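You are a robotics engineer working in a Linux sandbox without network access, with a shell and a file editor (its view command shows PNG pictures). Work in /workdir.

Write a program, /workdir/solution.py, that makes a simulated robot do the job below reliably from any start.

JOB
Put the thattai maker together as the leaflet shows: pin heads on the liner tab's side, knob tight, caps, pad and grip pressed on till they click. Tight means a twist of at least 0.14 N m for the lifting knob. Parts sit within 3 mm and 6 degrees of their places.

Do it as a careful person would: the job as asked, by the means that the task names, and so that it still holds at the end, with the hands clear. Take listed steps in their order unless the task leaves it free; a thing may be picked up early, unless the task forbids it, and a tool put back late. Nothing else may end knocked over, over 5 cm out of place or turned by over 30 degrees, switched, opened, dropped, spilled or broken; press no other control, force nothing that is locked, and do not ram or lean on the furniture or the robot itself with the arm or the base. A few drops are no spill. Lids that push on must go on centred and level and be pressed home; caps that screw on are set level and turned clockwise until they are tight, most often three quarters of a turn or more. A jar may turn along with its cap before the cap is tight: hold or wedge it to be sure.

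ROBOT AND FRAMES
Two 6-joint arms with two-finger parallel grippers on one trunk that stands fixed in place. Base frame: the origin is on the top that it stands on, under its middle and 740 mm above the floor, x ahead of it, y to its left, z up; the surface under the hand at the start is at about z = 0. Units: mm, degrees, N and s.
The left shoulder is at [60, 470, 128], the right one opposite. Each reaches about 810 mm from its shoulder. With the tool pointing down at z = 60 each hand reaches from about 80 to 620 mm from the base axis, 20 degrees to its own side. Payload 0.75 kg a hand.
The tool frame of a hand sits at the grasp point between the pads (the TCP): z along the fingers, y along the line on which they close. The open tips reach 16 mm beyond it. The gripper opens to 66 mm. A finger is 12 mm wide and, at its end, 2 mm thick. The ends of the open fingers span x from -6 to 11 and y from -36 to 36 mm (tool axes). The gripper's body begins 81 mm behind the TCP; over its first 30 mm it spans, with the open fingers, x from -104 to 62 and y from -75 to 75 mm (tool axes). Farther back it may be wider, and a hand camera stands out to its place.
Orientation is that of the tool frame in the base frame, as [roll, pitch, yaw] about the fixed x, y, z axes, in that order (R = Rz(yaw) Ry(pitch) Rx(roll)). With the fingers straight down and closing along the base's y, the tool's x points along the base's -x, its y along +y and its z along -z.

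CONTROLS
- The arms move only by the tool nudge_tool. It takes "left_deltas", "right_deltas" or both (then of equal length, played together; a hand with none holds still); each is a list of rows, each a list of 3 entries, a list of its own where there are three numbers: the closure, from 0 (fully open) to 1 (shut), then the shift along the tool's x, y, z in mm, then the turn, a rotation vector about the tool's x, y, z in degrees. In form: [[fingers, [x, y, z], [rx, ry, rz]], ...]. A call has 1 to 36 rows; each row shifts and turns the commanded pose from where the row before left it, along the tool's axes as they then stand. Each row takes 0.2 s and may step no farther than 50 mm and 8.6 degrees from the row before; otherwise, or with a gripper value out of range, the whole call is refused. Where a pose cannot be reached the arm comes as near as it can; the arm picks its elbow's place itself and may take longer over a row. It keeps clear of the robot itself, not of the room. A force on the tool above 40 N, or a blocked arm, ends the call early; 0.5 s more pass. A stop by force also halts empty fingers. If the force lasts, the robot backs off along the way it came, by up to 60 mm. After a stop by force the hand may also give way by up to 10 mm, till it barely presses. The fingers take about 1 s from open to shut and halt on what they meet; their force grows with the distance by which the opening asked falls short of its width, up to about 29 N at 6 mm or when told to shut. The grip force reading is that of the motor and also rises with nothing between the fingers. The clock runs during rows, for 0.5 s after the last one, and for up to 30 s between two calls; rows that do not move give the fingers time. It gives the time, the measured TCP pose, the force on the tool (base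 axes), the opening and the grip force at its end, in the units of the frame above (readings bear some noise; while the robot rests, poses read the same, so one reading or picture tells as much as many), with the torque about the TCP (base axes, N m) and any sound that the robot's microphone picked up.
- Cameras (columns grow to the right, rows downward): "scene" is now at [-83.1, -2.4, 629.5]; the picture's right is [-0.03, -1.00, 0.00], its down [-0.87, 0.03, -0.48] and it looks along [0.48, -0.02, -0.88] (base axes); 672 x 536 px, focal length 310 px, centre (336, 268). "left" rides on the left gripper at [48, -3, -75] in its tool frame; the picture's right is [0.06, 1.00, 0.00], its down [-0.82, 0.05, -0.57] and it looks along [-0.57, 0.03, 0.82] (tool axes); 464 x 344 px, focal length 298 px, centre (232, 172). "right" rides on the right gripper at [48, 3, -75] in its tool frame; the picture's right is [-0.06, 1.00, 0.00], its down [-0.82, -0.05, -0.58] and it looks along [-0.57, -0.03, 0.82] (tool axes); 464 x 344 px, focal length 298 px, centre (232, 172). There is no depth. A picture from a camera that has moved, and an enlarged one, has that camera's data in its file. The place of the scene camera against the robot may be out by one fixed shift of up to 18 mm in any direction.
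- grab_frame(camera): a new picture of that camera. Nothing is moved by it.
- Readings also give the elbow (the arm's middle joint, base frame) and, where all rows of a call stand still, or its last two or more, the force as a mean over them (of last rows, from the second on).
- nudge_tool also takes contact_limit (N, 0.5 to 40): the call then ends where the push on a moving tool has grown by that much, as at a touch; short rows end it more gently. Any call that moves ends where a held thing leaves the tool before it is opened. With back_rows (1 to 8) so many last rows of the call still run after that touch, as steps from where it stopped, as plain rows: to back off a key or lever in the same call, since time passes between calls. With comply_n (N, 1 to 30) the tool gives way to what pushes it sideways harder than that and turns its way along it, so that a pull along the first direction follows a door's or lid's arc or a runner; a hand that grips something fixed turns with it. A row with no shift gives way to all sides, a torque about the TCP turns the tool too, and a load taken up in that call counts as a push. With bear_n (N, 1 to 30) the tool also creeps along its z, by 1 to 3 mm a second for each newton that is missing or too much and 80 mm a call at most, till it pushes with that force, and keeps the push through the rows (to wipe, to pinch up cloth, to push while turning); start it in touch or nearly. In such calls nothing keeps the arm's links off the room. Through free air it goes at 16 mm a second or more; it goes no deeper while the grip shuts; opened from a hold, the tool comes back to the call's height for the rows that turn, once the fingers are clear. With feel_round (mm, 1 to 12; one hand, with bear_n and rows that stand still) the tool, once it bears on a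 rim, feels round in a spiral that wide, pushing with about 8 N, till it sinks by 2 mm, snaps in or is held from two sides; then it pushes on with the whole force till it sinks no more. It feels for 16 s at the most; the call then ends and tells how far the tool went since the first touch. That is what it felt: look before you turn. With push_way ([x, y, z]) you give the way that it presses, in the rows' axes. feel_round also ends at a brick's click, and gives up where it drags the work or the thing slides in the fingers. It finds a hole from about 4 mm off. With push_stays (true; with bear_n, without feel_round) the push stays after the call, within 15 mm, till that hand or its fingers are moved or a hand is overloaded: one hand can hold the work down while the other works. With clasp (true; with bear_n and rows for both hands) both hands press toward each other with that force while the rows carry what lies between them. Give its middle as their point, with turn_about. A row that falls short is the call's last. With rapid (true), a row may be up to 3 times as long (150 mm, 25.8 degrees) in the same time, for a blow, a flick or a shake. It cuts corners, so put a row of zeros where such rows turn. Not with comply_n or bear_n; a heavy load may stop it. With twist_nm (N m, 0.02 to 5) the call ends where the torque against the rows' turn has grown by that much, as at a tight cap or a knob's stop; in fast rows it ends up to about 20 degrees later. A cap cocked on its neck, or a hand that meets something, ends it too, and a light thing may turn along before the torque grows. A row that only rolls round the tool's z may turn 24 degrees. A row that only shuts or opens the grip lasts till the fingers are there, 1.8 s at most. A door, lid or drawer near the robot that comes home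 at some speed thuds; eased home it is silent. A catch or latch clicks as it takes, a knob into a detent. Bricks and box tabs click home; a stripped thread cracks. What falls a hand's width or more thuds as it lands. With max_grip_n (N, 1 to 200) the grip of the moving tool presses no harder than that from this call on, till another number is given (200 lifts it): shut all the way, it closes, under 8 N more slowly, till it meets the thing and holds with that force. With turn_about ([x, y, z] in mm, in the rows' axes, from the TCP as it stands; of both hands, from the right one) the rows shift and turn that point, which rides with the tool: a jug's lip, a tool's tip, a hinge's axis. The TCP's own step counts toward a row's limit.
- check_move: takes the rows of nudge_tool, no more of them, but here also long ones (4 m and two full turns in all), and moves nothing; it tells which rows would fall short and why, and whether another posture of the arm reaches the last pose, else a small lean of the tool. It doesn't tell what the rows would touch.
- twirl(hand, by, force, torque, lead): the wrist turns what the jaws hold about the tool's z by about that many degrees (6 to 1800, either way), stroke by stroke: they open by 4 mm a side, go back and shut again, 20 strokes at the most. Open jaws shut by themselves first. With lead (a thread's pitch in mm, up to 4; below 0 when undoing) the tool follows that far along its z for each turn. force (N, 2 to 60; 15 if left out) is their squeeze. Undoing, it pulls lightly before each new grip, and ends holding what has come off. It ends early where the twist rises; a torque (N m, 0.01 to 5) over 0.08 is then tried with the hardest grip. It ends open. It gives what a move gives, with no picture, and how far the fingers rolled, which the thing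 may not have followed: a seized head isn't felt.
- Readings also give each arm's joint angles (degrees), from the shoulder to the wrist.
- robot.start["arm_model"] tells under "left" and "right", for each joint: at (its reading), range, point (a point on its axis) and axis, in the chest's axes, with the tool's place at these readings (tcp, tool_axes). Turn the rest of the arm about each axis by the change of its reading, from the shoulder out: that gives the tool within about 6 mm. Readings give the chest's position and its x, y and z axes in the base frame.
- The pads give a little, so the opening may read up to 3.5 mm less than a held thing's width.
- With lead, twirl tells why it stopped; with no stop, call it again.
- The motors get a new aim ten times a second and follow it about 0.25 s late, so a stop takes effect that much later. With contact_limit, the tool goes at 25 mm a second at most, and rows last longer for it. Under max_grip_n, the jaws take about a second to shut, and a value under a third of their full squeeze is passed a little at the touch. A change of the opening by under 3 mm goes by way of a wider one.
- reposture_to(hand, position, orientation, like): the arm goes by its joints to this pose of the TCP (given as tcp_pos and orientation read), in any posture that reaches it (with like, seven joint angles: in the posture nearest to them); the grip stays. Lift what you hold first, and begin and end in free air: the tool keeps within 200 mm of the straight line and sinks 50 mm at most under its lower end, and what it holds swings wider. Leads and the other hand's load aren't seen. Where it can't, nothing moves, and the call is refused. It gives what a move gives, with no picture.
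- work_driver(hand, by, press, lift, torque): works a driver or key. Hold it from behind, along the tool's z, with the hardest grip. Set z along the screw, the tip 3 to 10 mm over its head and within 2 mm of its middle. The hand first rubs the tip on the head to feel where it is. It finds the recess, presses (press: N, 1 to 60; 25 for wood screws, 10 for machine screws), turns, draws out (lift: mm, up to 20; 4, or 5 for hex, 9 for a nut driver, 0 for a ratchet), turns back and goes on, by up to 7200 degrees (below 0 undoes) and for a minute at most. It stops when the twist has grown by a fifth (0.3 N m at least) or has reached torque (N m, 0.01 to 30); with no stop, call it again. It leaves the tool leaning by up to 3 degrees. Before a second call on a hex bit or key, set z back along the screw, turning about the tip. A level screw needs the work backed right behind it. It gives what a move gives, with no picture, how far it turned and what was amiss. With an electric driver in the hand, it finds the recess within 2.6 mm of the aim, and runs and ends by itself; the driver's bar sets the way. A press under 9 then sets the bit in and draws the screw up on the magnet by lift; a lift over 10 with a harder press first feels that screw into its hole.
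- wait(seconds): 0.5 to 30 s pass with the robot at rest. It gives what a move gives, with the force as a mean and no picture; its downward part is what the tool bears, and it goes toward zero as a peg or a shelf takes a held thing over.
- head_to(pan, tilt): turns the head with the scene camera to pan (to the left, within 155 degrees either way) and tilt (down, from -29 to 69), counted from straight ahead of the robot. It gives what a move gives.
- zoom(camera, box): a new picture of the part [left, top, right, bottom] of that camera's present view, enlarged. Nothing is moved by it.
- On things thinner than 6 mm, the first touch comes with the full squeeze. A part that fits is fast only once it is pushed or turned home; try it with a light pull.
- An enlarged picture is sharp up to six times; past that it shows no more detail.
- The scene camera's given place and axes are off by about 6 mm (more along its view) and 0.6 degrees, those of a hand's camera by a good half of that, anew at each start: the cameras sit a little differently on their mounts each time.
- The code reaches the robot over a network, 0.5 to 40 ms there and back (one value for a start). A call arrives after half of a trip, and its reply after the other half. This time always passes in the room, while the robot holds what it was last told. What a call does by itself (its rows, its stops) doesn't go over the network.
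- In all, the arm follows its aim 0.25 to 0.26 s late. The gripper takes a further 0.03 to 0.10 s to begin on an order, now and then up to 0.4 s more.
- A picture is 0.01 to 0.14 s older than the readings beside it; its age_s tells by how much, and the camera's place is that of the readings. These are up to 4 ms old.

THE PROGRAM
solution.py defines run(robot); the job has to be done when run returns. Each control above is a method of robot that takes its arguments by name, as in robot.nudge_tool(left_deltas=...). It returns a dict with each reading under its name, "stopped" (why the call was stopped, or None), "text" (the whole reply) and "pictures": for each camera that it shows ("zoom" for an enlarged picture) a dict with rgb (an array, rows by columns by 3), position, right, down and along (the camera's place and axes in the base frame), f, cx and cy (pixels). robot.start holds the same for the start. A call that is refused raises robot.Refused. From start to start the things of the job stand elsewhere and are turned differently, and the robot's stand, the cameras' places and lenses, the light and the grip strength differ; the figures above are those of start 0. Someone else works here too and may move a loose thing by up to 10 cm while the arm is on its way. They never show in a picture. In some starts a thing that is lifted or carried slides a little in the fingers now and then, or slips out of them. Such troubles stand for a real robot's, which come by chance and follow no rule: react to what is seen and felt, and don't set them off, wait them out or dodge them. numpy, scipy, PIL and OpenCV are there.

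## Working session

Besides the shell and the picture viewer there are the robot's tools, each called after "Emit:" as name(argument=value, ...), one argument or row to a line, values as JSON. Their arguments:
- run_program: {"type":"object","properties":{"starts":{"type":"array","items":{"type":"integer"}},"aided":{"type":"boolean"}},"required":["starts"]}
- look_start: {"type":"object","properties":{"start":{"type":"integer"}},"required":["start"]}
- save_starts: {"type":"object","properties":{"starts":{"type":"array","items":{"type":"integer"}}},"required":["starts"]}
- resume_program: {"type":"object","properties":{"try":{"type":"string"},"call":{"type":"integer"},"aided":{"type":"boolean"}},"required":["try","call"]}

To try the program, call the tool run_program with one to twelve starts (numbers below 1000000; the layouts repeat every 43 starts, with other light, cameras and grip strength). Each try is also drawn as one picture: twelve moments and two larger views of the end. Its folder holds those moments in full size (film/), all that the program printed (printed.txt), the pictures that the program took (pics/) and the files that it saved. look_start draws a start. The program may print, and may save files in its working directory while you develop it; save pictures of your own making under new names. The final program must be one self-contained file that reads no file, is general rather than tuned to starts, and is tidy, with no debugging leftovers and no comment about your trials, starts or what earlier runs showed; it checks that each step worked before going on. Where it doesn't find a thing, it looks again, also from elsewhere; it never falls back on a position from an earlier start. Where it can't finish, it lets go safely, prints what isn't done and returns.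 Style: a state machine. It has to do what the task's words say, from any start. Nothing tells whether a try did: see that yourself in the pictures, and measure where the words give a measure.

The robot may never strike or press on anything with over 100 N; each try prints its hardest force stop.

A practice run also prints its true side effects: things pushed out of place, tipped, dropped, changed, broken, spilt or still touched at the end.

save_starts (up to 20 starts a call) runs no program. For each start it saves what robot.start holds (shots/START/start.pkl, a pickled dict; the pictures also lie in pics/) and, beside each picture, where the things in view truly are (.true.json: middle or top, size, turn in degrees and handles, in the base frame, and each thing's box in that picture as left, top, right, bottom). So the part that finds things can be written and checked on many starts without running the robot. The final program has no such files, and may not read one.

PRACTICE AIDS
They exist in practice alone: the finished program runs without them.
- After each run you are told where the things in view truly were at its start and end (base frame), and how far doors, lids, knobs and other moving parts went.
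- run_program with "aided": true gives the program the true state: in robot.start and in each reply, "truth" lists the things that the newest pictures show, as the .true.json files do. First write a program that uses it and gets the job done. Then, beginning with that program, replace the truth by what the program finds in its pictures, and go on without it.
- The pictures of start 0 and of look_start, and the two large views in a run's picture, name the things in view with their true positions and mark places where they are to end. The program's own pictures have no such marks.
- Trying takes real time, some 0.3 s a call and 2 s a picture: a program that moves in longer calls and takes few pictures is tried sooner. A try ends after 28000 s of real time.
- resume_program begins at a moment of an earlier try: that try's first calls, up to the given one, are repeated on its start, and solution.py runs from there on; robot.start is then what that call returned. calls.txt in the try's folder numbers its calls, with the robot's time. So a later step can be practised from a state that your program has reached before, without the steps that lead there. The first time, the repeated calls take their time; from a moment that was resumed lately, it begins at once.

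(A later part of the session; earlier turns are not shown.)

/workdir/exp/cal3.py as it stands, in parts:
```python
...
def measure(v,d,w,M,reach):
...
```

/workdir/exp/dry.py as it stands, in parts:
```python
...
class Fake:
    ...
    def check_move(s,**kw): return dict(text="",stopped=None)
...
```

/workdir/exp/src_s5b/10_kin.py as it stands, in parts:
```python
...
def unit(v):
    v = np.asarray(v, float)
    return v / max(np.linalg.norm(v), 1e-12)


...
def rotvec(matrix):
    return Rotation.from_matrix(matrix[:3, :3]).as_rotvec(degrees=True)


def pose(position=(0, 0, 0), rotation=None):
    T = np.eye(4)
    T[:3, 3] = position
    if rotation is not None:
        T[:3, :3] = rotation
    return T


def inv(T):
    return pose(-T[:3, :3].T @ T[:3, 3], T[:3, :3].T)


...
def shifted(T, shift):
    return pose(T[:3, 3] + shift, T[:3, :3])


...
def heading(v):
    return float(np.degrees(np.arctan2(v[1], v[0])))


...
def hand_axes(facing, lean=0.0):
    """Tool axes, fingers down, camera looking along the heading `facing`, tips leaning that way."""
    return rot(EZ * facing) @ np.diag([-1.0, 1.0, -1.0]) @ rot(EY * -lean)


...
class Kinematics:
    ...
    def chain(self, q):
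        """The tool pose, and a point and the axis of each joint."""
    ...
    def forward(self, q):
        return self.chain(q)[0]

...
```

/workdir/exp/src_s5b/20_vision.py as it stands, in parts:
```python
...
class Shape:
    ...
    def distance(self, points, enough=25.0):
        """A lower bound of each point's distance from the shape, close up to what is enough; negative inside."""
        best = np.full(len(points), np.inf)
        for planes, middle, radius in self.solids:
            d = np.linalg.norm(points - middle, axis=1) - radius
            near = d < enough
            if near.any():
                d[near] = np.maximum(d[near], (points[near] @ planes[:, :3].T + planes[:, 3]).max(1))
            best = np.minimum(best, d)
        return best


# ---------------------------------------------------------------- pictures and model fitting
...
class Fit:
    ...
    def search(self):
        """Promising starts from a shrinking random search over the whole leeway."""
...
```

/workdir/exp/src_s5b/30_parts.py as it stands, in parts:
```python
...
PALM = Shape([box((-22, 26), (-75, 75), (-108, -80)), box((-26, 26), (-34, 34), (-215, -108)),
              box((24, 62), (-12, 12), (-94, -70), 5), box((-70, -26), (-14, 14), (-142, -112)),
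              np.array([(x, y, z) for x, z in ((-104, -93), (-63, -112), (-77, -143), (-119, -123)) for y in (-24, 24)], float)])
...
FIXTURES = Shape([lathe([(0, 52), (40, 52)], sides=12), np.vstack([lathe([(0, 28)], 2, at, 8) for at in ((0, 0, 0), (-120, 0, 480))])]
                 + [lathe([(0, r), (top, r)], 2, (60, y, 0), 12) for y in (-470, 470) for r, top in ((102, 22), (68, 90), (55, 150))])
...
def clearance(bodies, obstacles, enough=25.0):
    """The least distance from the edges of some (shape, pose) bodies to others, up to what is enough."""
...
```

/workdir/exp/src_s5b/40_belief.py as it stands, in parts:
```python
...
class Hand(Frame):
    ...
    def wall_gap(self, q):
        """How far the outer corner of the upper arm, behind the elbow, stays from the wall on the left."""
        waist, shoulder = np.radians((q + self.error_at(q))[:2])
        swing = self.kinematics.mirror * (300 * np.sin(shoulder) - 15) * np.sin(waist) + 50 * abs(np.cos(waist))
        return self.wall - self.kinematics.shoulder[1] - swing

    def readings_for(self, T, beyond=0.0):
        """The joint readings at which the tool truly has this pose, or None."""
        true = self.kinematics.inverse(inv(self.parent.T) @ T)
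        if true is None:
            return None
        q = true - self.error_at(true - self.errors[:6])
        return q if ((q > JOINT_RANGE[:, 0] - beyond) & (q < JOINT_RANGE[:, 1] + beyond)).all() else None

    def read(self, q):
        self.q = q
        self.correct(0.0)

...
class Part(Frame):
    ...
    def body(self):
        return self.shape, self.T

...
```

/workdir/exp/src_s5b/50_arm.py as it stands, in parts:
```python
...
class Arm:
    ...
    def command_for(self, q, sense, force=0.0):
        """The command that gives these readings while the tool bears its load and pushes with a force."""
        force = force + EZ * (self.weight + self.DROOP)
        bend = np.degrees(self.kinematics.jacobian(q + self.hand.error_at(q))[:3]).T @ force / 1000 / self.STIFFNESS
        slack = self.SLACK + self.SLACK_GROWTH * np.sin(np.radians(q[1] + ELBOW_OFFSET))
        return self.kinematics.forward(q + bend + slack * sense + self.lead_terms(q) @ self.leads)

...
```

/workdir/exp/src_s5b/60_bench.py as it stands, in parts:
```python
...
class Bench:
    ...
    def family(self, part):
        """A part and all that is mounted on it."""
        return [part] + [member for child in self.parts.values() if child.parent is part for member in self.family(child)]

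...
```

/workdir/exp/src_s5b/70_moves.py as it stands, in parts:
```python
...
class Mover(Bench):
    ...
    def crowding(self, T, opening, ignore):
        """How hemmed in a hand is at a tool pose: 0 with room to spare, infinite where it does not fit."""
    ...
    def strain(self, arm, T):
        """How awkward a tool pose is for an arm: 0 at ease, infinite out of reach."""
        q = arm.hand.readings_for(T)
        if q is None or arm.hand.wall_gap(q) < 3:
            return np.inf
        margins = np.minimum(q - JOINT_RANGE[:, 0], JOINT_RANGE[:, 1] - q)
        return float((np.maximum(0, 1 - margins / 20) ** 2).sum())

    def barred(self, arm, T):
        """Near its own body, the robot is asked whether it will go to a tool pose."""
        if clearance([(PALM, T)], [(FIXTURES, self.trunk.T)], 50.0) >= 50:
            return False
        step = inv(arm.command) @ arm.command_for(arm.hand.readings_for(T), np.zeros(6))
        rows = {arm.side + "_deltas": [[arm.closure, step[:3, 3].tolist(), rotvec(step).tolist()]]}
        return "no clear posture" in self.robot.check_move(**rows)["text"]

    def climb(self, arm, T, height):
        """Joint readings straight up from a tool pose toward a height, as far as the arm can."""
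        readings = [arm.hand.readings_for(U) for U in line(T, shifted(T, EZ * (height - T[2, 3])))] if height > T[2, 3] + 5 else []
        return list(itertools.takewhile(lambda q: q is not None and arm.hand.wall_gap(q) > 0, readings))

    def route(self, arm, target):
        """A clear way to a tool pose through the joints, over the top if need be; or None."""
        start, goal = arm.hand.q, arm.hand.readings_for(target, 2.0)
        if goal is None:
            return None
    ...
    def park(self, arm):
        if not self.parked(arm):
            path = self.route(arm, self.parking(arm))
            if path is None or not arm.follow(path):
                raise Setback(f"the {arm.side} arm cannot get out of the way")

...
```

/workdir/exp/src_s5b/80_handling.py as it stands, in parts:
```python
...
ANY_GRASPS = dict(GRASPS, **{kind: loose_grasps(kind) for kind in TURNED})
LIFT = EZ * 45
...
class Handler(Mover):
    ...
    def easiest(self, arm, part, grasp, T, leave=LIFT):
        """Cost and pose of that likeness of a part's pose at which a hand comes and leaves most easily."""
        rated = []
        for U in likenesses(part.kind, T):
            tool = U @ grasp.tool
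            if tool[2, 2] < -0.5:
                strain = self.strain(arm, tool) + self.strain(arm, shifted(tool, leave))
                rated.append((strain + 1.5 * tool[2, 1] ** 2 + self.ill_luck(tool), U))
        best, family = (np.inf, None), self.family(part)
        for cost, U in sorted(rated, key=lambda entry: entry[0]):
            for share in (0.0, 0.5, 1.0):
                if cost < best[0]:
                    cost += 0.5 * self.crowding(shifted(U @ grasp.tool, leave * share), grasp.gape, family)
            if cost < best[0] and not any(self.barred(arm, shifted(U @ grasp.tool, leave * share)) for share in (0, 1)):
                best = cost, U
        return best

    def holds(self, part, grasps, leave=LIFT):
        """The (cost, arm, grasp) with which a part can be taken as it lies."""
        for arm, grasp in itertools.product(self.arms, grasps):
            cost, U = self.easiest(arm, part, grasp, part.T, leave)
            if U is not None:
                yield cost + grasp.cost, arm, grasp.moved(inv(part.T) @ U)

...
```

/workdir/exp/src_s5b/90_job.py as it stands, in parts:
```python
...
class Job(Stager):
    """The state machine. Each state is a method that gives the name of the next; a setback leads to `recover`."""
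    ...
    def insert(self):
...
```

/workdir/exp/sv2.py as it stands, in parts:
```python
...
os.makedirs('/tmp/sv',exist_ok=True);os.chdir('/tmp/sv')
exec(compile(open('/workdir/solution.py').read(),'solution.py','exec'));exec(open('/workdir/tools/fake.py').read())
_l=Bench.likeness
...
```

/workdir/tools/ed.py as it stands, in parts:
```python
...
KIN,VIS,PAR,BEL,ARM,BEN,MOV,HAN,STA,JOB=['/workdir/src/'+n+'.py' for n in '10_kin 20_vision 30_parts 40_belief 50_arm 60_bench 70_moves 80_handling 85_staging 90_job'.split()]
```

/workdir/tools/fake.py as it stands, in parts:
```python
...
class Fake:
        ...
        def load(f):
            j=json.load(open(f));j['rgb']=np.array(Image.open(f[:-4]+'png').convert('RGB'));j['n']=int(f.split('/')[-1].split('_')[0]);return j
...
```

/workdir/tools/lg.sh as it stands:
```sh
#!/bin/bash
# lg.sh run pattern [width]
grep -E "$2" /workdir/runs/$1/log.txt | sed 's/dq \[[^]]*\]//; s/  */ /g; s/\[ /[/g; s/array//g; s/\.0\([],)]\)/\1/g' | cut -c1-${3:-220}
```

```bash
cd /workdir && cat src/50_arm.py; python3 exp/dry.py 20 exp/why235.py | tail -25
```

```text
# ---------------------------------------------------------------- cameras and arms

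class Setback(Exception):
    """A step did not go as planned; the state machine takes stock and tries again."""


class Misjudged(Setback):
    """A closer look has put the belief right; the step is planned anew at once."""


class Link:
    """The robot's controls, with an ear on every reply."""

    def __init__(self, robot):
        self.robot, self.start, self.sounds = robot, robot.start, []

    def __getattr__(self, control):
        def call(**arguments):
            try:
                reply = getattr(self.robot, control)(**arguments)
            except self.robot.Refused as refusal:
                raise Setback(f"{control} was refused ({refusal})")
            self.sounds += re.findall(r"[a-z]+", " ".join(re.findall(r"heard: (.*)", reply["text"])))
            return reply
        return call


class Camera:
    def __init__(self, robot, name, frame):
        self.robot, self.name, self.frame = robot, name, frame
        self.lens = View(robot.start["pictures"][name])

    def view(self, centre=None, radius=None):
        """A new picture, enlarged to a sphere if one is given; None if that is out of sight."""
        lens = self.lens
        lens.T = self.frame.T
        if centre is not None:
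            pixel, depth = lens.project(centre)
            if depth < 30 or not lens.contains(pixel, -0.7 * radius * lens.f / depth):
                return None
            half = lens.size * max(radius * lens.f / depth / lens.size[1], 1 / 12)
            if half[0] < 0.47 * lens.size[0]:
                pixel = np.clip(pixel, half, lens.size - half)
                reply = self.robot.zoom(camera=self.name, box=[int(v) for v in np.rint(np.r_[pixel - half, pixel + half])])
                return View(reply["pictures"]["zoom"], lens.T)
        return View(self.robot.grab_frame(camera=self.name)["pictures"][self.name], lens.T)


def line(start, end, step=25.0):
    """Poses along a straight way, without its start."""
    distance, angle = gap(start, end)
    count = int(max(1, np.ceil(distance / step), np.ceil(angle / min(step, 7.0))))
    return [blend(start, end, (k + 1) / count) for k in range(count)]


def play(plans, **options):
    """Plays the commanded poses of one arm or of both together, one to a row; tells whether all were played."""
    poses = {arm: [arm.command] for arm in plans}
    for arm, commands in plans.items():
        for command in commands:
            poses[arm] += line(poses[arm][-1], command, 45)
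    count = max(map(len, poses.values()))
    for first in range(0, count - 1, 36):
        batches = {arm: (way + way[-1:] * count)[first:min(first + 37, count)] for arm, way in poses.items()}
        for arm, batch in batches.items():
            steps = [inv(a) @ b for a, b in zip(batch, batch[1:])]
            options[arm.side + "_deltas"] = [[arm.closure, step[:3, 3].tolist(), rotvec(step).tolist()] for step in steps]
        reply = arm.robot.nudge_tool(**options)
        stopped = reply["stopped"] or "out of reach" in reply["text"]
        for arm, batch in batches.items():
            arm.take_in(reply)
            arm.command = batch[-1]
            if stopped:
                arm.restart()
        if stopped:
            return False
    return True


class Arm:
    """Drives one arm through joint readings; each joint's command leads it by what friction and sag take away."""

    SLACK, SLACK_GROWTH = vec(0.12, 0.46, 0.37, 0.15, 0.19, 0.06), vec(0.07, 0.55, 0.13, 0, 0, 0)  # degrees; more as the arm stretches
    STIFFNESS = vec(0.75, 4.2, 3.9, 1.3, 0.65, 0.15)  # N m per degree
    DROOP = 2.3  # N of its own weight that the arm does not make up for

    def __init__(self, robot, side, trunk):
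        self.robot, self.side, self.kinematics = robot, side, Kinematics(side)
        self.hand = Hand(trunk, self.kinematics, self.kinematics.inverse(self.read_pose(robot.start)))
        m = self.kinematics.mirror
        mount = Rotation.from_matrix([[-0.06 * m, -0.816, -0.575], [0.998, -0.049 * m, -0.034 * m], [0, -0.576, 0.817]])
        self.camera = Camera(robot, side, Frame(trunk.belief, self.hand, pose((48, 3 * m, -75), mount.as_matrix()), spread_of(3, 0.3)))
        self.closure, self.width, self.torque = 0.0, robot.start[side + "_width"], 0.0
        self.load, self.grasp, self.weight = None, None, 0.0
        self.leads, self.lead_spread = np.r_[0, -0.25, np.zeros(10)], np.eye(12) * 0.13 ** 2
        self.restart()

    @property
    def T(self):
        return self.hand.T

    def read_pose(self, reply):
        return pose(reply[self.side + "_tcp_pos"], Rotation.from_euler("xyz", reply[self.side + "_orientation"], degrees=True).as_matrix())

    def take_in(self, reply):
        self.hand.read(self.kinematics.inverse(self.read_pose(reply)))
        self.width, self.torque = reply[self.side + "_width"], -self.T[:3, 2] @ reply[self.side + "_moment"]
        if "upper arm on something outside" in reply["text"] and 0 < self.hand.wall_gap(self.hand.q) < 50:
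            self.hand.wall -= self.hand.wall_gap(self.hand.q) + 10

    def bodies(self, q=None, opening=None):
        """Fingers, their roots, palm, forearm and upper arm."""
        T, joints = self.hand.chain(self.hand.q if q is None else q)
        opening = self.width if opening is None else opening
        limbs = [(LIMB, pose(joints[k], axes_along(joints[k + 1] - joints[k]))) for k in (2, 1)]
        return fingers_at(FINGERS, T, opening) + fingers_at(FINGER_ROOTS, T, opening) + [(PALM, T)] + limbs

    def restart(self):
        """After a stop, the command begins anew about where the arm stands."""
        self.command = self.kinematics.forward(self.hand.q)
        self.leads[6:] = self.lead_spread[6:] = self.lead_spread.T[6:] = 0
        self.unsettle(0.0, 2.5, 0.6)

    def unsettle(self, sag, shift=0.0, turn=0.0):
        """The joints' sag, and the robot's own idea of the commanded pose, may have changed by about this much."""
        A = carry_twist(self.command, np.zeros(3))
        self.lead_spread[:6, :6] += np.eye(6) * sag ** 2
        self.lead_spread[6:, 6:] += A @ spread_of(shift, turn) @ A.T

    def lead_terms(self, q):
        """How sag and a mismatch of the commanded pose add up to each joint's lead."""
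        mismatch = np.linalg.solve(self.kinematics.jacobian(q), carry_twist(np.eye(4), self.kinematics.forward(q)[:3, 3]))
        return np.hstack([np.eye(6), mismatch])

    def learn(self, q, sense):
        """Corrects the leads by how far the readings are from those that were aimed at."""
        H, miss = self.lead_terms(q), np.clip(q - self.hand.q, -2.5, 2.5)
        jitter = np.linalg.solve(self.kinematics.jacobian(q), leeway(1.2, 0.6))
        noise = jitter @ jitter.T + np.diag(np.where(np.abs(sense) < 1, 1.0, 0.002))
        gain = self.lead_spread @ H.T @ np.linalg.inv(H @ self.lead_spread @ H.T + noise)
        self.leads += gain @ miss
        self.lead_spread -= gain @ H @ self.lead_spread

    def command_for(self, q, sense, force=0.0):
        """The command that gives these readings while the tool bears its load and pushes with a force."""
        force = force + EZ * (self.weight + self.DROOP)
        bend = np.degrees(self.kinematics.jacobian(q + self.hand.error_at(q))[:3]).T @ force / 1000 / self.STIFFNESS
        slack = self.SLACK + self.SLACK_GROWTH * np.sin(np.radians(q[1] + ELBOW_OFFSET))
        return self.kinematics.forward(q + bend + slack * sense + self.lead_terms(q) @ self.leads)

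    def leaning(self, force, advancing=False):
        """Commands under which the tool, where it stands, comes to push with a force."""
        J = self.kinematics.jacobian(self.hand.q + self.hand.error_at(self.hand.q))
        sense = np.clip(np.linalg.solve(J, np.r_[unit(force), 0, 0, 0]) / 0.05, -1, 1) * advancing
        goal = self.command_for(self.hand.q, sense, force)
        return [blend(self.command, goal, share) for share in (0.2, 0.4, 0.6, 0.8, 1, 1, 1)]

    def roll(self, degrees, step, **options):
        """Turns the last joint alone, by so many degrees a row."""
        angles = np.linspace(0, degrees, int(np.ceil(abs(degrees) / step)) + 1)[1:]
        return play({self: [self.command @ pose(rotation=rot(EZ * angle)) for angle in angles]}, **options)

    def follow(self, path, free=True, **options):
        """Goes through joint readings, then slackens so that nothing creeps. In free air it learns the leads."""
        start = self.hand.q
        before = ([start] + path)[-2]
        last = np.abs(path[-1] - before).max()
        path = path[:-1] + [path[-1] + (before - path[-1]) * rest / last for rest in (1.0, 0.45, 0.15) if rest < 0.7 * last] + path[-1:]
        senses = [np.clip((q - before) * min(len(path), 8) / 0.08, -1, 1) for before, q in zip([start] + path, path)]
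        stages = [(start, senses[0])] + list(zip(path, senses)) + [(path[-1], senses[-1])] * 2 + [(path[-1], np.zeros(6))]
        arrived = play({self: [self.command_for(q, sense) for q, sense in stages]}, **options)
        self.unsettle(0.007 + 0.004 * min(10, np.abs(path[-1] - start).max()), 0.22, 0.07)
        if arrived and free:
            self.learn(path[-1], senses[-1])
        return arrived

    def joints_along(self, poses):
        path = [self.hand.readings_for(T, 3.0) for T in poses]
        if any(q is None for q in path):
            raise Setback(f"the {self.side} arm does not reach")
        return path

    def move(self, *targets, step=10.0, free=True, **options):
        """Straight lines through true tool poses."""
        poses = [self.T]
        for target in targets:
            poses += line(poses[-1], target, step)
        return self.follow(self.joints_along(poses[1:]), free, **options)

    def settle(self, target, within=0.6, step=8.0):
        """Moves to a pose in free air and makes up for what the arm fell short by; it backs off if something is in the way."""
        start = self.T
        for attempt in range(4):
            distance, angle = gap(self.T, target)
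            if distance < within and angle < within:
                break
            leads = self.leads.copy()
            arrived = self.move(target, step=step)
            if not arrived or gap(self.T, target)[0] > (max(7, 0.8 * distance) if attempt else 13):
                self.leads = leads if arrived else self.leads
                self.move(start, step=step)
                raise Setback(f"the {self.side} arm was held up")

    def jaws(self, opening, rows=1, **options):
        """Opens or shuts the fingers, gradually if over several rows."""
        self.closure = float(np.clip(1 - opening / FULL_OPENING, 0, 1))
        play({self: [self.command] * (rows + 1)}, **options)
err [ 2.18  0.98 -0.74 -0.34 -0.84  7.88]
[209.65 416.85   7.02] [-150.86  392.52    7.02]
lean   0  15  30  45  60  75  90 105 120 135 150 165 180 195 210 225 240 255 270 285 300 315 330 345
  30   c   c   c   c   c   c   c   c   c   c   c   c   c   c   c   c   c   c   c   c   c   c   c   c
  37   c   c   c   c   c   c   c   c   c   c   c   c   c   c   c   c   c   c   c   c   c   c   c   c
  45   c   c   c   c   c   c   c   c   c   c   c   c   c   c   c   c   c   c   c   c   c   c   c   c
  52   c   c   c   c   c   c   c   c   c   c   c   c   c   c   c   c   c   c   c   c   c   c   c   c
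  60   c   c   c   c   c   c   c   c   c   c   c   c   c   c   c   c   c   c   c   c   c   c   c   c
  67   c   c   c   c   c   c w 0  53   c   c   c   c   c   c   c   c   c   c   c   c   c   c   c   c
  75   c   c   c   c   c w22 w10 w 0   c   c   c   c   c   c   c   c   c  17   7   c   c   c   c   c
  82   c   c   c   c   c w16 w10 w 3   c   c   c   c   c   c   c   c   c  17  10  10   c   c   c   c
  90   c   c   c   c   c w-1 w-1 w-2   c   c   c   c   c   c   c   c   c  18  14  19   c   c   c   c
  97   c   c   c   c   c  17  11  12   c   c   c   c   c   c   c   c   c w12 w 7 w 3   c   c   c   c
 105   c   c   c   c   c  17   8   5   c   c   c   c   c   c   c   c   c w21 w11 w 1   c   c   c   c
 112   c   c   c   c   c  17   7   c   c   c   c   c   c   c   c   c   c   c w 4  49   c   c   c   c
 120   c   c   c   c   c  17   6   c   c   c   c   c   c   c   c   c   c   c  41  60   c   c   c   c
 127   c   c   c   c   c   c   6   c   c   c   c   c   c   c   c   c   c   c  49  65   c   c   c   c
 135   c   c   c   c   c   c   c   c   c   c   c   c   c   c   c   c   c   c   c  66   c   c   c   c
 142   c   c   c   c   c   c   c   c   c   c   c   c   c   c   c   c   c   c   c   c   c   c   c   c
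 150   c   c   c   c   c   c   c   c   c   c   c   c   c   c   c   c   c   c   c   c   c   c   c   c
face 180 194 210 225 240 255 270 285 300 315 330 345 360  15  30  44  59  75  89 104 120 135 149 165
```

```bash
cd /workdir && cat > exp/why235b.py <<'EOF'
exec(open('/workdir/exp/why235.py').read().split("print('lean'")[0])
print(pad.T[:3,2])
for c,arm,g in J.holds(pad,ANY_GRASPS['pad']):
    T=pad.T@g.tool
    print('%.2f'%c,arm.side,'z',T[:3,2].round(2),'face',round(heading(-T[:3,0])%360),'palm %.0f %.0f'%tuple(clearance([(PALM,X)],[(FIXTURES,np.eye(4))],90.) for X in (T,shifted(T,LIFT))),
      'strain %.2f %.2f'%(J.strain(arm,T),J.strain(arm,shifted(T,LIFT))),'crowd %.2f'%J.crowding(T,g.gape,[pad]),'q',arm.hand.readings_for(T).round(0),'wall %.0f'%arm.hand.wall_gap(arm.hand.readings_for(T)))
EOF
python3 exp/dry.py 20 exp/why235b.py | tail -25; tools/lg.sh 029_start235 'SETBACK|LAYOUT|FITTINGS' 170 | tail -32
```

```text
err [ 2.18  0.98 -0.74 -0.34 -0.84  7.88]
[209.65 416.85   7.02] [-150.86  392.52    7.02]
[ 0. -0.  1.]
1.68 left z [-0.1   0.37 -0.92] face 285 palm 53 66 strain 0.00 0.00 crowd 3.37 q [ 36.  -7. 147. -15.  60. -34.] wall 38
2.68 left z [-0.1   0.37 -0.92] face 285 palm 54 66 strain 0.00 0.00 crowd 3.36 q [ 36.  -7. 147. -15.  60. -34.] wall 38
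2.52 left z [-0.   -0.26 -0.97] face 90 palm 8 19 strain 0.09 0.37 crowd 1.65 q [ -4. -23. 159.  21.  47.  65.] wall 62
3.58 left z [-0.   -0.26 -0.97] face 90 palm 7 19 strain 0.09 0.39 crowd 1.61 q [ -4. -23. 159.  21.  48.  65.] wall 62
1.17 left z [-0.   -0.13 -0.99] face 90 palm 10 22 strain 0.09 0.40 crowd 1.26 q [  6. -24. 158.  11.  46.  83.] wall 39
2.15 left z [-0.   -0.13 -0.99] face 90 palm 11 22 strain 0.09 0.42 crowd 1.16 q [  6. -24. 158.  11.  46.  83.] wall 39
0.97 left z [-0.  0. -1.] face 90 palm 15 26 strain 0.05 0.33 crowd 1.20 q [ 16. -23. 157.   0.  47. 100.] wall 20
1.96 left z [-0.  0. -1.] face 90 palm 16 26 strain 0.05 0.34 crowd 1.13 q [ 16. -23. 157.   0.  47. 100.] wall 19
1.37 left z [-0.   -0.13 -0.99] face 270 palm 11 23 strain 0.08 0.39 crowd 1.78 q [  9. -24. 158.  11.  46. -94.] wall 32
2.29 left z [-0.   -0.13 -0.99] face 270 palm 12 23 strain 0.08 0.41 crowd 1.59 q [  9. -24. 158.  11.  46. -94.] wall 32
1.40 left z [-0.   -0.26 -0.97] face 270 palm 9 20 strain 0.09 0.39 crowd 1.66 q [  -1.  -23.  159.   21.   47. -112.] wall 55
2.35 left z [-0.   -0.26 -0.97] face 270 palm 8 19 strain 0.10 0.41 crowd 1.51 q [  -1.  -24.  159.   21.   47. -112.] wall 55
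1.32 left z [-0.   -0.38 -0.92] face 270 palm 7 20 strain 0.08 0.28 crowd 1.63 q [ -11.  -21.  159.   30.   50. -128.] wall 76
2.19 left z [-0.   -0.38 -0.92] face 270 palm 7 20 strain 0.07 0.30 crowd 1.44 q [ -12.  -21.  159.   30.   51. -128.] wall 77
1.37 left z [-0.13  0.48 -0.87] face 105 palm 61 73 strain 0.00 0.00 crowd 2.73 q [ 39.  -3. 145. -18.  65. 150.] wall 52
2.11 left z [-0.13 -0.48 -0.87] face 255 palm 18 30 strain 0.00 0.01 crowd 2.19 q [ -17.  -12.  155.   31.   58. -149.] wall 77
1.64 left z [-0.16  0.59 -0.79] face 105 palm 65 83 strain 0.02 0.00 crowd 3.25 q [ 42.   3. 142. -19.  70. 154.] wall 75
2.52 left z [-0.    0.61 -0.79] face 90 palm 50 63 strain 0.00 0.00 crowd 3.04 q [ 48.  -0. 145. -25.  68. 149.] wall 67
2.12 left z [-0.18  0.68 -0.71] face 105 palm 67 90 strain 0.08 0.01 crowd 4.03 q [ 44.   9. 138. -20.  75. 157.] wall 98
3.29 left z [-0.18  0.68 -0.71] face 105 palm 68 90 strain 0.07 0.01 crowd 4.37 q [ 44.   9. 138. -20.  76. 156.] wall 98
[783 920s] LAYOUT 2 8 4.2 0s
[789 951s] SETBACK pad regrasp the left arm was held up @ <genexpr> relay pick pinch settle
[806 960s] FITTINGS [(5.5, 'l')]
[806 960s] FITTINGS [(0.1, 'l'), (0.1, 'r'), (0.3, 'l')]
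[853 960s] LAYOUT 7 8 3.05 0s
[901 960s] LAYOUT 7 256 None 3s
[948 960s] LAYOUT 7 8 3.05 0s
[954 993s] SETBACK pad regrasp the left arm was held up @ <genexpr> relay pick pinch settle
[970 998s] FITTINGS [(5.5, 'l')]
[970 998s] FITTINGS [(0.1, 'l'), (0.1, 'r'), (0.3, 'l')]
[1017 998s] LAYOUT 7 8 3.12 0s
[1065 998s] LAYOUT 7 256 None 4s
[1112 998s] LAYOUT 7 8 3.12 0s
[1114 1032s] SETBACK pad regrasp the left arm was stopped on its way @ <genexpr> relay pick pinch travel
[1131 1040s] FITTINGS []
[1131 1040s] FITTINGS [(0.1, 'l'), (0.1, 'r'), (0.3, 'l')]
[1176 1040s] LAYOUT 2 8 5.75 0s
[1222 1040s] LAYOUT 2 256 None 0s
[1267 1040s] LAYOUT 2 8 5.75 0s
[1273 1076s] SETBACK pad regrasp the left arm was held up @ <genexpr> relay pick pinch settle
[1290 1085s] FITTINGS [(6.9, 'l')]
[1290 1085s] FITTINGS [(0.1, 'l'), (0.1, 'r'), (0.3, 'l')]
[1337 1085s] LAYOUT 7 8 4.05 0s
[1385 1085s] LAYOUT 7 256 None 4s
[1432 1085s] LAYOUT 7 8 4.05 0s
[1438 1123s] SETBACK pad regrasp the left arm was held up @ <genexpr> relay pick pinch settle
[1454 1128s] FITTINGS [(6.9, 'l')]
[1454 1128s] FITTINGS [(0.1, 'l'), (0.1, 'r'), (0.3, 'l')]
[1501 1128s] LAYOUT 7 8 4.69 0s
[1549 1128s] LAYOUT 7 256 None 4s
[1596 1128s] LAYOUT 7 8 4.69 0s
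[1598 1163s] SETBACK pad regrasp the left arm was stopped on its way @ <genexpr> relay pick pinch travel
```

```bash
cd /workdir && ls runs/029_start235; grep -n -i "robot's body\|robot itself" runs/029_start235/log.txt | cut -c1-520 | head -8; cat dev/log.py | head -60; cat tools/build.sh
```

```text
calls.txt
film
film.png
log.txt
moves.pkl
pics
printed.txt
solution.py
views.pkl
646:[610 889s]   >> nudge_tool stopped= None left hand out of reach, approached as far as the arm can: row 2 (row 2: the arm would meet the robot's body; short by 7.0 mm and 0.0 degrees)
668:[630 911s]   >> nudge_tool stopped= None left hand out of reach, approached as far as the arm can: row 32 (row 32: the arm would meet the robot's body; short by 3.0 mm and 2.0 degrees)
698:[788 949s]   >> nudge_tool stopped= None left hand out of reach, approached as far as the arm can: row 3 (row 3: the arm would meet the robot's body; short by 6.0 mm and 0.0 degrees)
729:[953 992s]   >> nudge_tool stopped= None left hand out of reach, approached as far as the arm can: row 2 (row 2: the arm would meet the robot's body; short by 4.0 mm and 0.0 degrees)
756:[1114 1032s]   >> nudge_tool stopped= None left hand out of reach, approached as far as the arm can: row 32 (row 32: the arm would meet the robot's body; short by 3.0 mm and 1.0 degrees)
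786:[1272 1074s]   >> nudge_tool stopped= None left hand out of reach, approached as far as the arm can: row 3 (row 3: the arm would meet the robot's body; short by 5.0 mm and 1.0 degrees)
817:[1437 1121s]   >> nudge_tool stopped= None left hand out of reach, approached as far as the arm can: row 3 (row 3: the arm would meet the robot's body; short by 7.0 mm and 0.0 degrees)
844:[1598 1163s]   >> nudge_tool stopped= None left hand out of reach, approached as far as the arm can: row 31 (row 31: the arm would meet the robot's body; short by 3.0 mm and 1.0 degrees)

# ---- DEV
import time,pickle,os,traceback
np.set_printoptions(precision=2,suppress=True,linewidth=200)
_LOG=open('log.txt','w');_ST=dict(n=0,clock=0,truth={},k=0)
def dbg(*a):
    print(f"[{_ST['n']} {_ST['clock']:.0f}s]",*a,file=_LOG);_LOG.flush()
class Spy:
    def __init__(s,r): s._r=r;s.start=r.start;s.Refused=r.Refused
    def __getattr__(s,k):
        f=getattr(s._r,k)
        def g(**kw):
            _ST['n']+=1
            r=f(**kw);_ST['clock']=r.get('clock',_ST['clock'])
            if 'truth' in r and r['truth']: _ST['truth']=r['truth']
            if k not in('zoom','grab_frame','check_move'):
                t=[l for l in r['text'].split('\n') if l and not l.startswith(('clock','left_','right_','chest','head ','left joints allow','right joints allow'))]
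                t=' '.join(t)
                if r['stopped'] or k not in('nudge_tool','wait','head_to') or len(t)>0: dbg('  >>',k,'stopped=',r['stopped'],t[:400])
            return r
        return g
def ovl(view,bodies,screens,flip):
    im=view.rgb.copy()
    im=(255*(im/255.)**.75).astype(np.uint8)
    X=visible_edges(view,bodies,screens,4.0)[0]
    for u,v in np.rint(view.project(X)[0]).astype(int): im[v,u]=(255,0,255)
    return im[::-1,::-1] if flip else im
_obs=Bench.observe
def observe(self,camera,view,parts,anchor,slack=.12,**k):
    t=time.process_time();fit=_obs(self,camera,view,parts,anchor,slack,**k)
    name='all' if anchor is self.world else parts[0].kind
    if fit is None: dbg('   obs',camera.name,name,'none');return fit
    dbg('   obs',camera.name,name,f'{fit.score:.2f} n{fit.count}',fit.freedom@fit.amounts,f'a{np.linalg.norm(fit.amounts):.1f} {time.process_time()-t:.1f}s')
    view.T=camera.frame.T
    with open('views.pkl','ab') as f: pickle.dump(dict(n=_ST['n'],cam=camera.name,T=view.T,f=view.f,c=view.centre,name=name,score=fit.score,bodies=[(p.kind,p.T) for p in self.parts.values() if p.known],hands=[(a.T,a.width) for a in self.arms],vn=getattr(view,'n',_ST['n'])),f)
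    return fit
Bench.observe=observe
_view=Camera.view
def view(self,*a,**k):
    v=_view(self,*a,**k)
    if v is not None: v.n=_ST['n']
    return v
Camera.view=view
_follow=Arm.follow
_play=play
def play(plans,**o):
    pre={a:(a.hand.q,a.command,_ST['clock']) for a in plans};ok=_play(plans,**o)
    with open('moves.pkl','ab') as f:
        for a,c in plans.items(): pickle.dump(dict(n=_ST['n'],side=a.side,q0=pre[a][0],t0=pre[a][2],t1=_ST['clock'],cmd=[pre[a][1]]+list(c),q=a.hand.q,ok=ok,load=a.load and a.load.kind,weight=a.weight,goal=_ST.pop('goal',None),closure=a.closure,leads=a.leads.copy()),f)
    return ok
def follow(self,path,free=True,**k):
    _ST['goal']=(path,free)
    ok=_follow(self,path,free,**k);A=self.kinematics.forward(path[-1]);B=self.kinematics.forward(self.hand.q)
    dbg('   mv',self.side[0],len(path),'' if free else 'C',self.T[:3,3].round(1),'err',B[:3,3]-A[:3,3],'dq',self.hand.q-path[-1],'w',self.width,'' if ok else 'STOP')
    return ok
Arm.follow=follow
KIND={'hinged base':'base','liner disc':'liner','top plate':'plate','lever arm':'lever','hinge pin':'pin','pin cap':'cap','lifting knob':'knob','pressure pad':'pad','hand grip':'grip','teal parts board':'board'}
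def desc(p):
    T=p.T
    return f"{p.middle.round(1)} "+(f"tilt {angle_between(T[:3,2],EZ):.0f} hd {heading(T[:3,2]):.0f}" if p.kind in TURNED else f"yaw {heading(T[:3,0]):.1f} tilt {angle_between(T[:3,2],EZ):.1f}")
#!/bin/bash
# build.sh [dev files...]
cd /workdir
cat src/*.py "$@" > solution.py
python3 -m py_compile solution.py && rm -rf __pycache__ && wc -l solution.py
```

```bash
cd /workdir && cat > dev/selfcol.py <<'EOF'

import pickle
def run(robot):
    J=Job(robot);a=J.left;rng=np.random.default_rng(1);out=[]
    J.park(J.right);J.park(a)
    while len(out)<700:
        T=pose((rng.uniform(130,290),rng.uniform(280,470),rng.uniform(15,90)),hand_axes(rng.uniform(0,360),rng.uniform(-40,40)))
        q=a.hand.readings_for(T)
        if q is None: continue
        c=clearance([(PALM,T)],[(FIXTURES,np.eye(4))],90.)
        if not -5<c<70: continue
        path=[a.hand.q+(q-a.hand.q)*s for s in np.linspace(0,1,9)[1:]]
        P=[a.command]+[a.kinematics.forward(p) for p in path]
        rows=[[0,(inv(x)@y)[:3,3].tolist(),rotvec(inv(x)@y).tolist()] for x,y in zip(P,P[1:])]
        try: t=robot.check_move(left_deltas=rows)['text']
        except robot.Refused as e: t='REF '+str(e)
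        out.append((T,q,c,t))
    pickle.dump(out,open('selfcol.pkl','wb'))
EOF
tools/build.sh dev/selfcol.py
```

```text
2121 solution.py
```

Emit:
run_program(
  starts=[235],
)

```text
start 235: the program ran to its end; ended at 36 s after 702 calls; force stops 0; side effects: none; picture: runs/030_start235/film.png
truly, at the start (base frame, mm): hinged base middle [306.0, -24.0, 47.0], turned -89.0 degrees; liner disc middle [437.0, -299.0, 24.0], turned -11.0 degrees; top plate middle [425.0, 285.0, 23.0], turned -90.0 degrees; lever arm middle [305.0, -211.0, 32.0], turned 180.0 degrees; hinge pin middle [235.0, -161.0, 32.0], turned 90.0 degrees; hinge pin middle [235.0, -271.0, 32.0], turned 90.0 degrees; pressure pad middle [207.0, 423.0, 7.0], turned -173.0 degrees; lifting knob middle [350.0, 448.0, 14.0], turned 180.0 degrees; hand grip middle [235.0, 266.0, 34.0], turned -90.0 degrees; pin cap middle [280.0, 149.0, 32.0], turned -90.0 degrees; pin cap middle [225.0, 149.0, 32.0], turned -90.0 degrees; teal parts board middle [355.0, 30.0, 16.0], turned -90.0 degrees; thattai maker leaflet middle [663.0, 117.0, 133.0], turned -87.0 degrees
truly, at the end (base frame, mm): hinged base middle [306.0, -24.0, 47.0], turned -89.0 degrees; liner disc middle [437.0, -299.0, 24.0], turned -11.0 degrees; top plate middle [425.0, 285.0, 23.0], turned -90.0 degrees; lever arm middle [305.0, -211.0, 32.0], turned 180.0 degrees; hinge pin middle [235.0, -161.0, 32.0], turned 90.0 degrees; hinge pin middle [235.0, -271.0, 32.0], turned 90.0 degrees; pressure pad middle [207.0, 423.0, 7.0], turned -173.0 degrees; lifting knob middle [350.0, 448.0, 14.0], turned 180.0 degrees; hand grip middle [235.0, 266.0, 34.0], turned -90.0 degrees; pin cap middle [280.0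, 149.0, 32.0], turned -90.0 degrees; pin cap middle [225.0, 149.0, 32.0], turned -90.0 degrees; checked cloth middle [649.0, -349.0, 16.0], its own corners [[683.0, -314.0, 1.0], [625.0, -250.0, 3.0], [592.0, -419.0, 7.0], [747.0, -433.0, 1.0]], 29% lying open
```

```bash
cd /workdir && cat > exp/selfcol.py <<'EOF'
import collections
out=pickle.load(open('/workdir/runs/030_start235/selfcol.pkl','rb'))
cnt=collections.Counter(re.sub(r'[\d.]+','#',t)[:260] for *_,t in out)
for k,v in cnt.most_common(5): print(v,k)
bad=np.array([bool(re.search(r"row 8: the arm would meet",t)) for *_,t in out]);c=np.array([o[2] for o in out])
oth=np.array([bool(re.search(r"row 8:",t)) for *_,t in out])&~bad
for lo in range(-5,70,5):
    m=(c>=lo)&(c<lo+5);print(lo,m.sum(),bad[m].sum(),oth[m].sum())
for o,b in zip(out,bad):
    if b and o[2]>22: print(o[0][:3,3].round(),o[1].round(),round(o[2]),re.search(r"row 8:[^)]*",o[3]).group(0)[-40:])
EOF
python3 exp/dry.py 20 exp/selfcol.py | tail -45
```

```text
Traceback (most recent call last):
  File "/workdir/exp/dry.py", line 30, in <module>
    for t in json.load(open(f'/workdir/shots/{N}/pics/000_{c}.true.json'))['things']: th.setdefault(KIND.get(t['name']),t)
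                                                                                                    ^^^^
NameError: name 'KIND' is not defined
```

```bash
cd /workdir && tools/build.sh dev/log.py dev/job.py && python3 exp/dry.py 20 exp/selfcol.py | tail -45
```

```text
2199 solution.py
[133. 332.  49.] [ 34. -14. 149.  24.  67.  37.] 37  13.0, -5.0] degrees about the base axes
[181. 450.  78.] [   6.  -37.  152.    2.   70. -155.] 30  posture reaches the last pose from here
[206. 438.  49.] [ 26. -23. 151. -12.  61. -46.] 26 , 29.0, 7.0] degrees about the base axes
[131. 350.  27.] [  32.   -3.  147.   20.   69. -159.] 42  posture reaches the last pose from here
[172. 445.  90.] [  2. -35. 149.   7.  77.  28.] 33  28.0, -5.0] degrees about the base axes
[191. 438.  58.] [ 40. -12. 146. -18.  75. 156.] 49  posture reaches the last pose from here
[146. 335.  32.] [  48.  -22.  154.   10.   52. -115.] 27 , 6.0, -2.0] degrees about the base axes
[145. 365.  24.] [ 47. -25. 157.   3.  52.  27.] 25  posture reaches the last pose from here
[141. 396.  89.] [  18.  -22.  146.   13.   84. -158.] 39  4.0, -15.0] degrees about the base axes
[178. 394.  16.] [ 13.  -9. 151.  16.  59.  25.] 30  posture reaches the last pose from here
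[175. 369.  58.] [ 49. -29. 152.  -7.  59. 113.] 24 , 26.0, 3.0] degrees about the base axes
[143. 355.  75.] [  44.  -26.  147.    8.   70. -149.] 46  -5.0, -6.0] degrees about the base axes
[167. 443.  46.] [ 11.  -7. 145.   2.  77.   2.] 49  posture reaches the last pose from here
[189. 434.  60.] [-13. -17. 149.  20.  73.  31.] 29  posture reaches the last pose from here
[139. 322.  44.] [ 46. -27. 155.  17.  51.  88.] 28  12.0, -3.0] degrees about the base axes
[192. 445.  56.] [  1. -26. 151.   7.  65.  29.] 37  posture reaches the last pose from here
[196. 382.  39.] [ 45. -19. 150. -12.  58. 135.] 43 , 15.0, 3.0] degrees about the base axes
[141. 386.  73.] [ 35. -26. 149.   6.  75.  17.] 30  posture reaches the last pose from here
[152. 371.  90.] [ 56. -35. 149.  -6.  71. -48.] 26 , 29.0, 4.0] degrees about the base axes
[170. 376.  88.] [  22.  -18.  141.   13.   80. -155.] 63 , 2.0, -6.0] degrees about the base axes
[193. 423.  49.] [  7. -24. 152.  10.  62.  38.] 29  posture reaches the last pose from here
[195. 418.  85.] [  2. -22. 144.  14.  77.  32.] 44  29.0, -8.0] degrees about the base axes
[151. 362.  64.] [ 71. -22. 148. -15.  70. 145.] 35  posture reaches the last pose from here
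[141. 370.  62.] [ 46. -27. 150.   3.  68.  13.] 29  posture reaches the last pose from here
[222. 361.  19.] [ 64. -15. 158. -45.  44. 120.] 27 , 14.0, 0.0] degrees about the base axes
[195. 425.  57.] [  -8.  -21.  151.   20.   68. -139.] 22  posture reaches the last pose from here
[137. 400.  73.] [ 43. -17. 145.  -0.  82.  -1.] 36  posture reaches the last pose from here
[151. 328.  33.] [ 72. -25. 156. -16.  48. -91.] 23 0, 2.0, 3.0] degrees about the base axes
[202. 438.  58.] [ 36. -14. 145. -18.  73. 152.] 52  25.0, 14.0] degrees about the base axes
[194. 449.  67.] [ 29. -21. 147. -14.  73. 149.] 40  posture reaches the last pose from here
[196. 344.  21.] [ 51. -27. 162. -16.  31.  40.] 37  14.0, -3.0] degrees about the base axes
[138. 363.  71.] [ 78. -11. 143. -16.  81. 159.] 57  posture reaches the last pose from here
[140. 398.  85.] [ 34. -26. 147.   4.  81.   9.] 32  posture reaches the last pose from here
[217. 393.  23.] [ 24. -20. 153.   3.  46. -73.] 29  15.0, -1.0] degrees about the base axes
[181. 350.  19.] [ 49. -29. 162.  -7.  34.  23.] 25  14.0, -3.0] degrees about the base axes
[132. 376.  79.] [ 58. -33. 150.  -3.  73. 164.] 40 , 14.0, 3.0] degrees about the base axes
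[243. 463.  28.] [-11. -34. 166.  27.  28. -52.] 27  13.0, -5.0] degrees about the base axes
[189. 462.  30.] [-18. -16. 153.  16.  62.  29.] 24  posture reaches the last pose from here
[196. 444.  16.] [ 39.  -4. 150. -22.  63. -23.] 27  posture reaches the last pose from here
[205. 417.  54.] [-15. -12. 149.  28.  71.  34.] 32  12.0, -6.0] degrees about the base axes
[191. 377.  48.] [  -3.  -15.  153.   34.   66. -140.] 26  11.0, -9.0] degrees about the base axes
[173. 347.  65.] [ 78. -27. 153. -29.  62. 116.] 26 , 13.0, 5.0] degrees about the base axes
[144. 361.  49.] [ 60. -27. 153.  -6.  61. -37.] 30  posture reaches the last pose from here
[157. 425.  72.] [ 28.  -8. 142.  -2.  86.  -2.] 50  posture reaches the last pose from here
[164. 392.  68.] [ 33. -30. 150.   3.  68.  15.] 29  -9.0, -4.0] degrees about the base axes
```

```bash
cd /workdir && sed -i '/^for o,b in zip/,$d' exp/selfcol.py && python3 exp/dry.py 20 exp/selfcol.py | tail -22 | cut -c1-330
```

```text
455 every row is in reach
85 left hand would fall short: row # (row #: the arm would meet the robot's body; short by # mm and # degrees; no clear posture reaches the last pose from here)
54 left hand would fall short: row #, # (row #: the arm would meet the robot's body; short by # mm and # degrees; no clear posture reaches the last pose from here)
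35 left hand would fall short: row # (row #: the arm would meet the robot's body; short by # mm and # degrees; no clear posture reaches the last pose from here; it does with the tool turned by [#, #, -#] degrees about the base axes)
26 left hand would fall short: row # (row #: the arm would meet the robot's body; short by # mm and # degrees; no clear posture reaches the last pose from here; it does with the tool turned by [#, #, #] degrees about the base axes)
-5 29 12 0
0 21 9 0
5 33 18 0
10 38 18 0
15 41 30 0
20 40 25 0
25 52 27 0
30 35 14 0
35 46 13 0
40 48 6 0
45 57 7 0
50 62 5 0
55 57 3 0
60 74 4 0
65 67 0 0
```

```bash
cd /workdir && python3 - <<'EOF'
import sys; sys.path.insert(0,'/workdir/tools')
from ed import *
s=open(MOV).read()
a=s.index("    def barred(self, arm, T):");b=s.index("    def climb(")
s=s[:a]+'''    def barred(self, arm, T):
        """Whether the robot would refuse a tool pose as too near its own body."""
        q = arm.hand.readings_for(T)
        if q is None:
            return True
        step = inv(arm.command) @ arm.command_for(q, np.zeros(6))
        rows = {arm.side + "_deltas": [[0.0, step[:3, 3].tolist(), rotvec(step).tolist()]]}
        return "no clear posture" in self.robot.check_move(**rows)["text"]

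    def cramp(self, arm, T):
        """A cost for a tool pose near the arm's own shoulder: 0 with room to spare, infinite where it is barred."""
        if clearance([(PALM, T)], [(FIXTURES, self.trunk.T)], 75.0) >= 75:
            return 0.0
        inward = unit((arm.hand.chain(arm.hand.q)[1][0] - T[:3, 3]) * (1, 1, 0))
        return next((cost for margin, cost in ((10, 0.0), (5, 0.7), (0, 2.0)) if not self.barred(arm, shifted(T, inward * margin))), np.inf)

'''+s[b:]
open(MOV,'w').write(s)
s=open(HAN).read()
old=s[s.index("            for share in (0.0, 0.5, 1.0):\n                if cost < best[0]:"):s.index("        return best\n\n    def holds")]
new='''            for measure, share in itertools.product(measures, (0.0, 0.5, 1.0)):
                if cost < best[0]:
                    cost += measure(shifted(U @ grasp.tool, leave * share))
            if cost < best[0]:
                best = cost, U
'''
s=s.replace(old,new).replace('''        best, family = (np.inf, None), self.family(part)
''','''        best, family = (np.inf, None), self.family(part)
        measures = (lambda tool: 0.5 * self.crowding(tool, grasp.gape, family), lambda tool: self.cramp(arm, tool))
''')
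open(HAN,'w').write(s)
EOF
grep -n "def chain" -A16 src/40_belief.py src/10_kin.py | cut -d- -f3- | head -50; grep -n "def unit" -A3 src/10_kin.py; cat dev/job.py | head -70 | cut -c1-220
```

```text
src/40_belief.py:91:    def chain(self, q):
        """The true tool pose and joint points for these readings."""
        T, points, _ = self.kinematics.chain(q + self.error_at(q))
        return self.parent.T @ T, apply(self.parent.T, points)

    def wall_gap(self, q):
        """How far the outer corner of the upper arm, behind the elbow, stays from the wall on the left."""
        waist, shoulder = np.radians((q + self.error_at(q))[:2])
        swing = self.kinematics.mirror * (300 * np.sin(shoulder) - 15) * np.sin(waist) + 50 * abs(np.cos(waist))
        return self.wall - self.kinematics.shoulder[1] - swing

    def readings_for(self, T, beyond=0.0):
        """The joint readings at which the tool truly has this pose, or None."""
        true = self.kinematics.inverse(inv(self.parent.T) @ T)
        if true is None:
            return None
        q = true - self.error_at(true - self.errors[:6])

src/10_kin.py:99:    def chain(self, q):
        """The tool pose, and a point and the axis of each joint."""
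        m = self.mirror
        waist = rot(EZ * m * q[0])
        elbow = self.shoulder + waist @ rot(EY * (q[1] + ELBOW_OFFSET)) @ EZ * UPPER_ARM
        fore = waist @ rot(EY * (q[1] + q[2]))
        wrist = elbow + fore[:, 2] * FOREARM
        rolled = fore @ rot(EZ * m * q[3])
        tool = rolled @ rot(EY * q[4]) @ rot(EZ * m * q[5])
        points = np.array([self.shoulder, self.shoulder, elbow, wrist, wrist, wrist])
        axes = np.array([m * EZ, waist[:, 1], waist[:, 1], m * fore[:, 2], rolled[:, 1], m * tool[:, 2]])
        return pose(wrist + tool[:, 2] * HAND, tool), points, axes

    def forward(self, q):
        return self.chain(q)[0]

    def jacobian(self, q):
20:def unit(v):
21-    v = np.asarray(v, float)
22-    return v / max(np.linalg.norm(v), 1e-12)
23-

def _wrap(cls,name,after):
    f=getattr(cls,name)
    def g(self,*a,**k):
        t=time.process_time();r=f(self,*a,**k);after(self,r,a,time.process_time()-t);return r
    setattr(cls,name,g)
def _state(name):
    f=getattr(Job,name)
    def g(self):
        dbg('=====',name,self.step.name)
        try: return f(self)
        except Setback as e:
            dbg('SETBACK',self.step.name,name,e,'@',' '.join(f'{x.name}' for x in traceback.extract_tb(e.__traceback__)[2:] if x.name!='g'));raise
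    setattr(Job,name,g)
for _n in 'take_stock search place_base fetch regrasp present insert back_up press straighten screw release verify recover review give_up'.split():
    if hasattr(Job,_n): _state(_n)
def _inhand(a):
    if not a or not a.load: return ''
    D=inv(a.grasp.pinch)@a.load.local@a.grasp.tool@a.grasp.pinch
    return f'inhand {D[:3,3].round(1)} {rotvec(D).round(1)}'
_wrap(Job,'inspect',lambda s,r,a,t:dbg('INS',s.step.name,a,f'seen {r:.2f}',np.round(s.step.misfit(),1),_inhand(s.arm)))
_wrap(Job,'verify',lambda s,r,a,t:dbg('DONE',s.step.name,np.round(s.step.misfit(),1),'base',desc(s.base)))
_wrap(Bench,'survey',lambda s,r,a,t:dbg('SURVEY missing',[n for n,p in s.parts.items() if not p.known],'leaflet',s.leaflet[0] is LEAFLET,s.leaflet[1][:3,3].round(),'base',desc(s.base),'pad',desc(s.parts['pad']),'knob',de
_wrap(Handler,'pinch',lambda s,r,a,t:dbg('PINCH',a[0].side,a[1].kind,desc(a[1]),'w',a[0].width,'q',a[0].hand.q.round(0),'tilt',round(angle_between(a[0].T[:3,2],-EZ)),'off',(inv(a[0].T)@a[1].T@a[2].tool)[:3,3].round(1)))
_wrap(Stager,'lay_down',lambda s,r,a,t:dbg('LAID',a[1][:3,3].round(0),a[1][:3,2].round(1)))
_wrap(Stager,'slide_base',lambda s,r,a,t:dbg('SLID',desc(s.base),round(s.site_cost(s.base.T),2)))
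_wrap(Stager,'best_stroke',lambda s,r,a,t:r and dbg('STROKE',a,round(r[0],2),r[1].side,len(r[3]),r[3][-1][:3,3],round(heading(r[3][-1][:3,0])),f'{t:.0f}s'))
_wrap(Stager,'best_layout',lambda s,r,a,t:dbg('LAYOUT',len(a[1]),len(a[2]),r and round(r[0],2),f'{t:.0f}s'))
_wrap(Job,'fittings',lambda s,r,a,t:dbg('FITTINGS',sorted((round(float(c),1),x.side[0]) for c,x,g in r)[:3]))
_wrap(Arm,'roll',lambda s,r,a,t:dbg('ROLL',np.round(a,1),r,'q',round(s.hand.q[5],1),'lag',round(s.hand.q[5]-s.kinematics.inverse(s.command)[5],2),'tq',round(s.torque,2)))
_wrap(Arm,'leaning',lambda s,r,a,t:len(a)>1 and dbg('LEAN',s.side,a[0].round(1),s.T[:3,3].round(1)))
_run=run
def run(robot):
    try: _run(Spy(robot))
    except Exception as e:
        dbg('SETBACK CRASH',repr(e),' '.join(f'{x.name}:{x.lineno}' for x in traceback.extract_tb(e.__traceback__)[2:] if x.name!='g'));print('CRASH',repr(e))
```

```bash
cd /workdir && grep -n "cramp" src/*.py | cut -c1-160 && tools/build.sh dev/log.py dev/job.py && (echo 20 31 4 | tr ' ' '\n' | xargs -P2 -n1 python3 exp/dry.py | cut -c1-200)
```

```text
src/70_moves.py:55:    def cramp(self, arm, T):
src/80_handling.py:87:        measures = (lambda tool: 0.5 * self.crowding(tool, grasp.gape, family), lambda tool: self.cramp(arm, tool))
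2208 solution.py
20 1015s cpu17 slid1 laid0 OK
31 1013s cpu19 slid1 laid0 OK
4 1047s cpu14 slid1 laid1 OK
```

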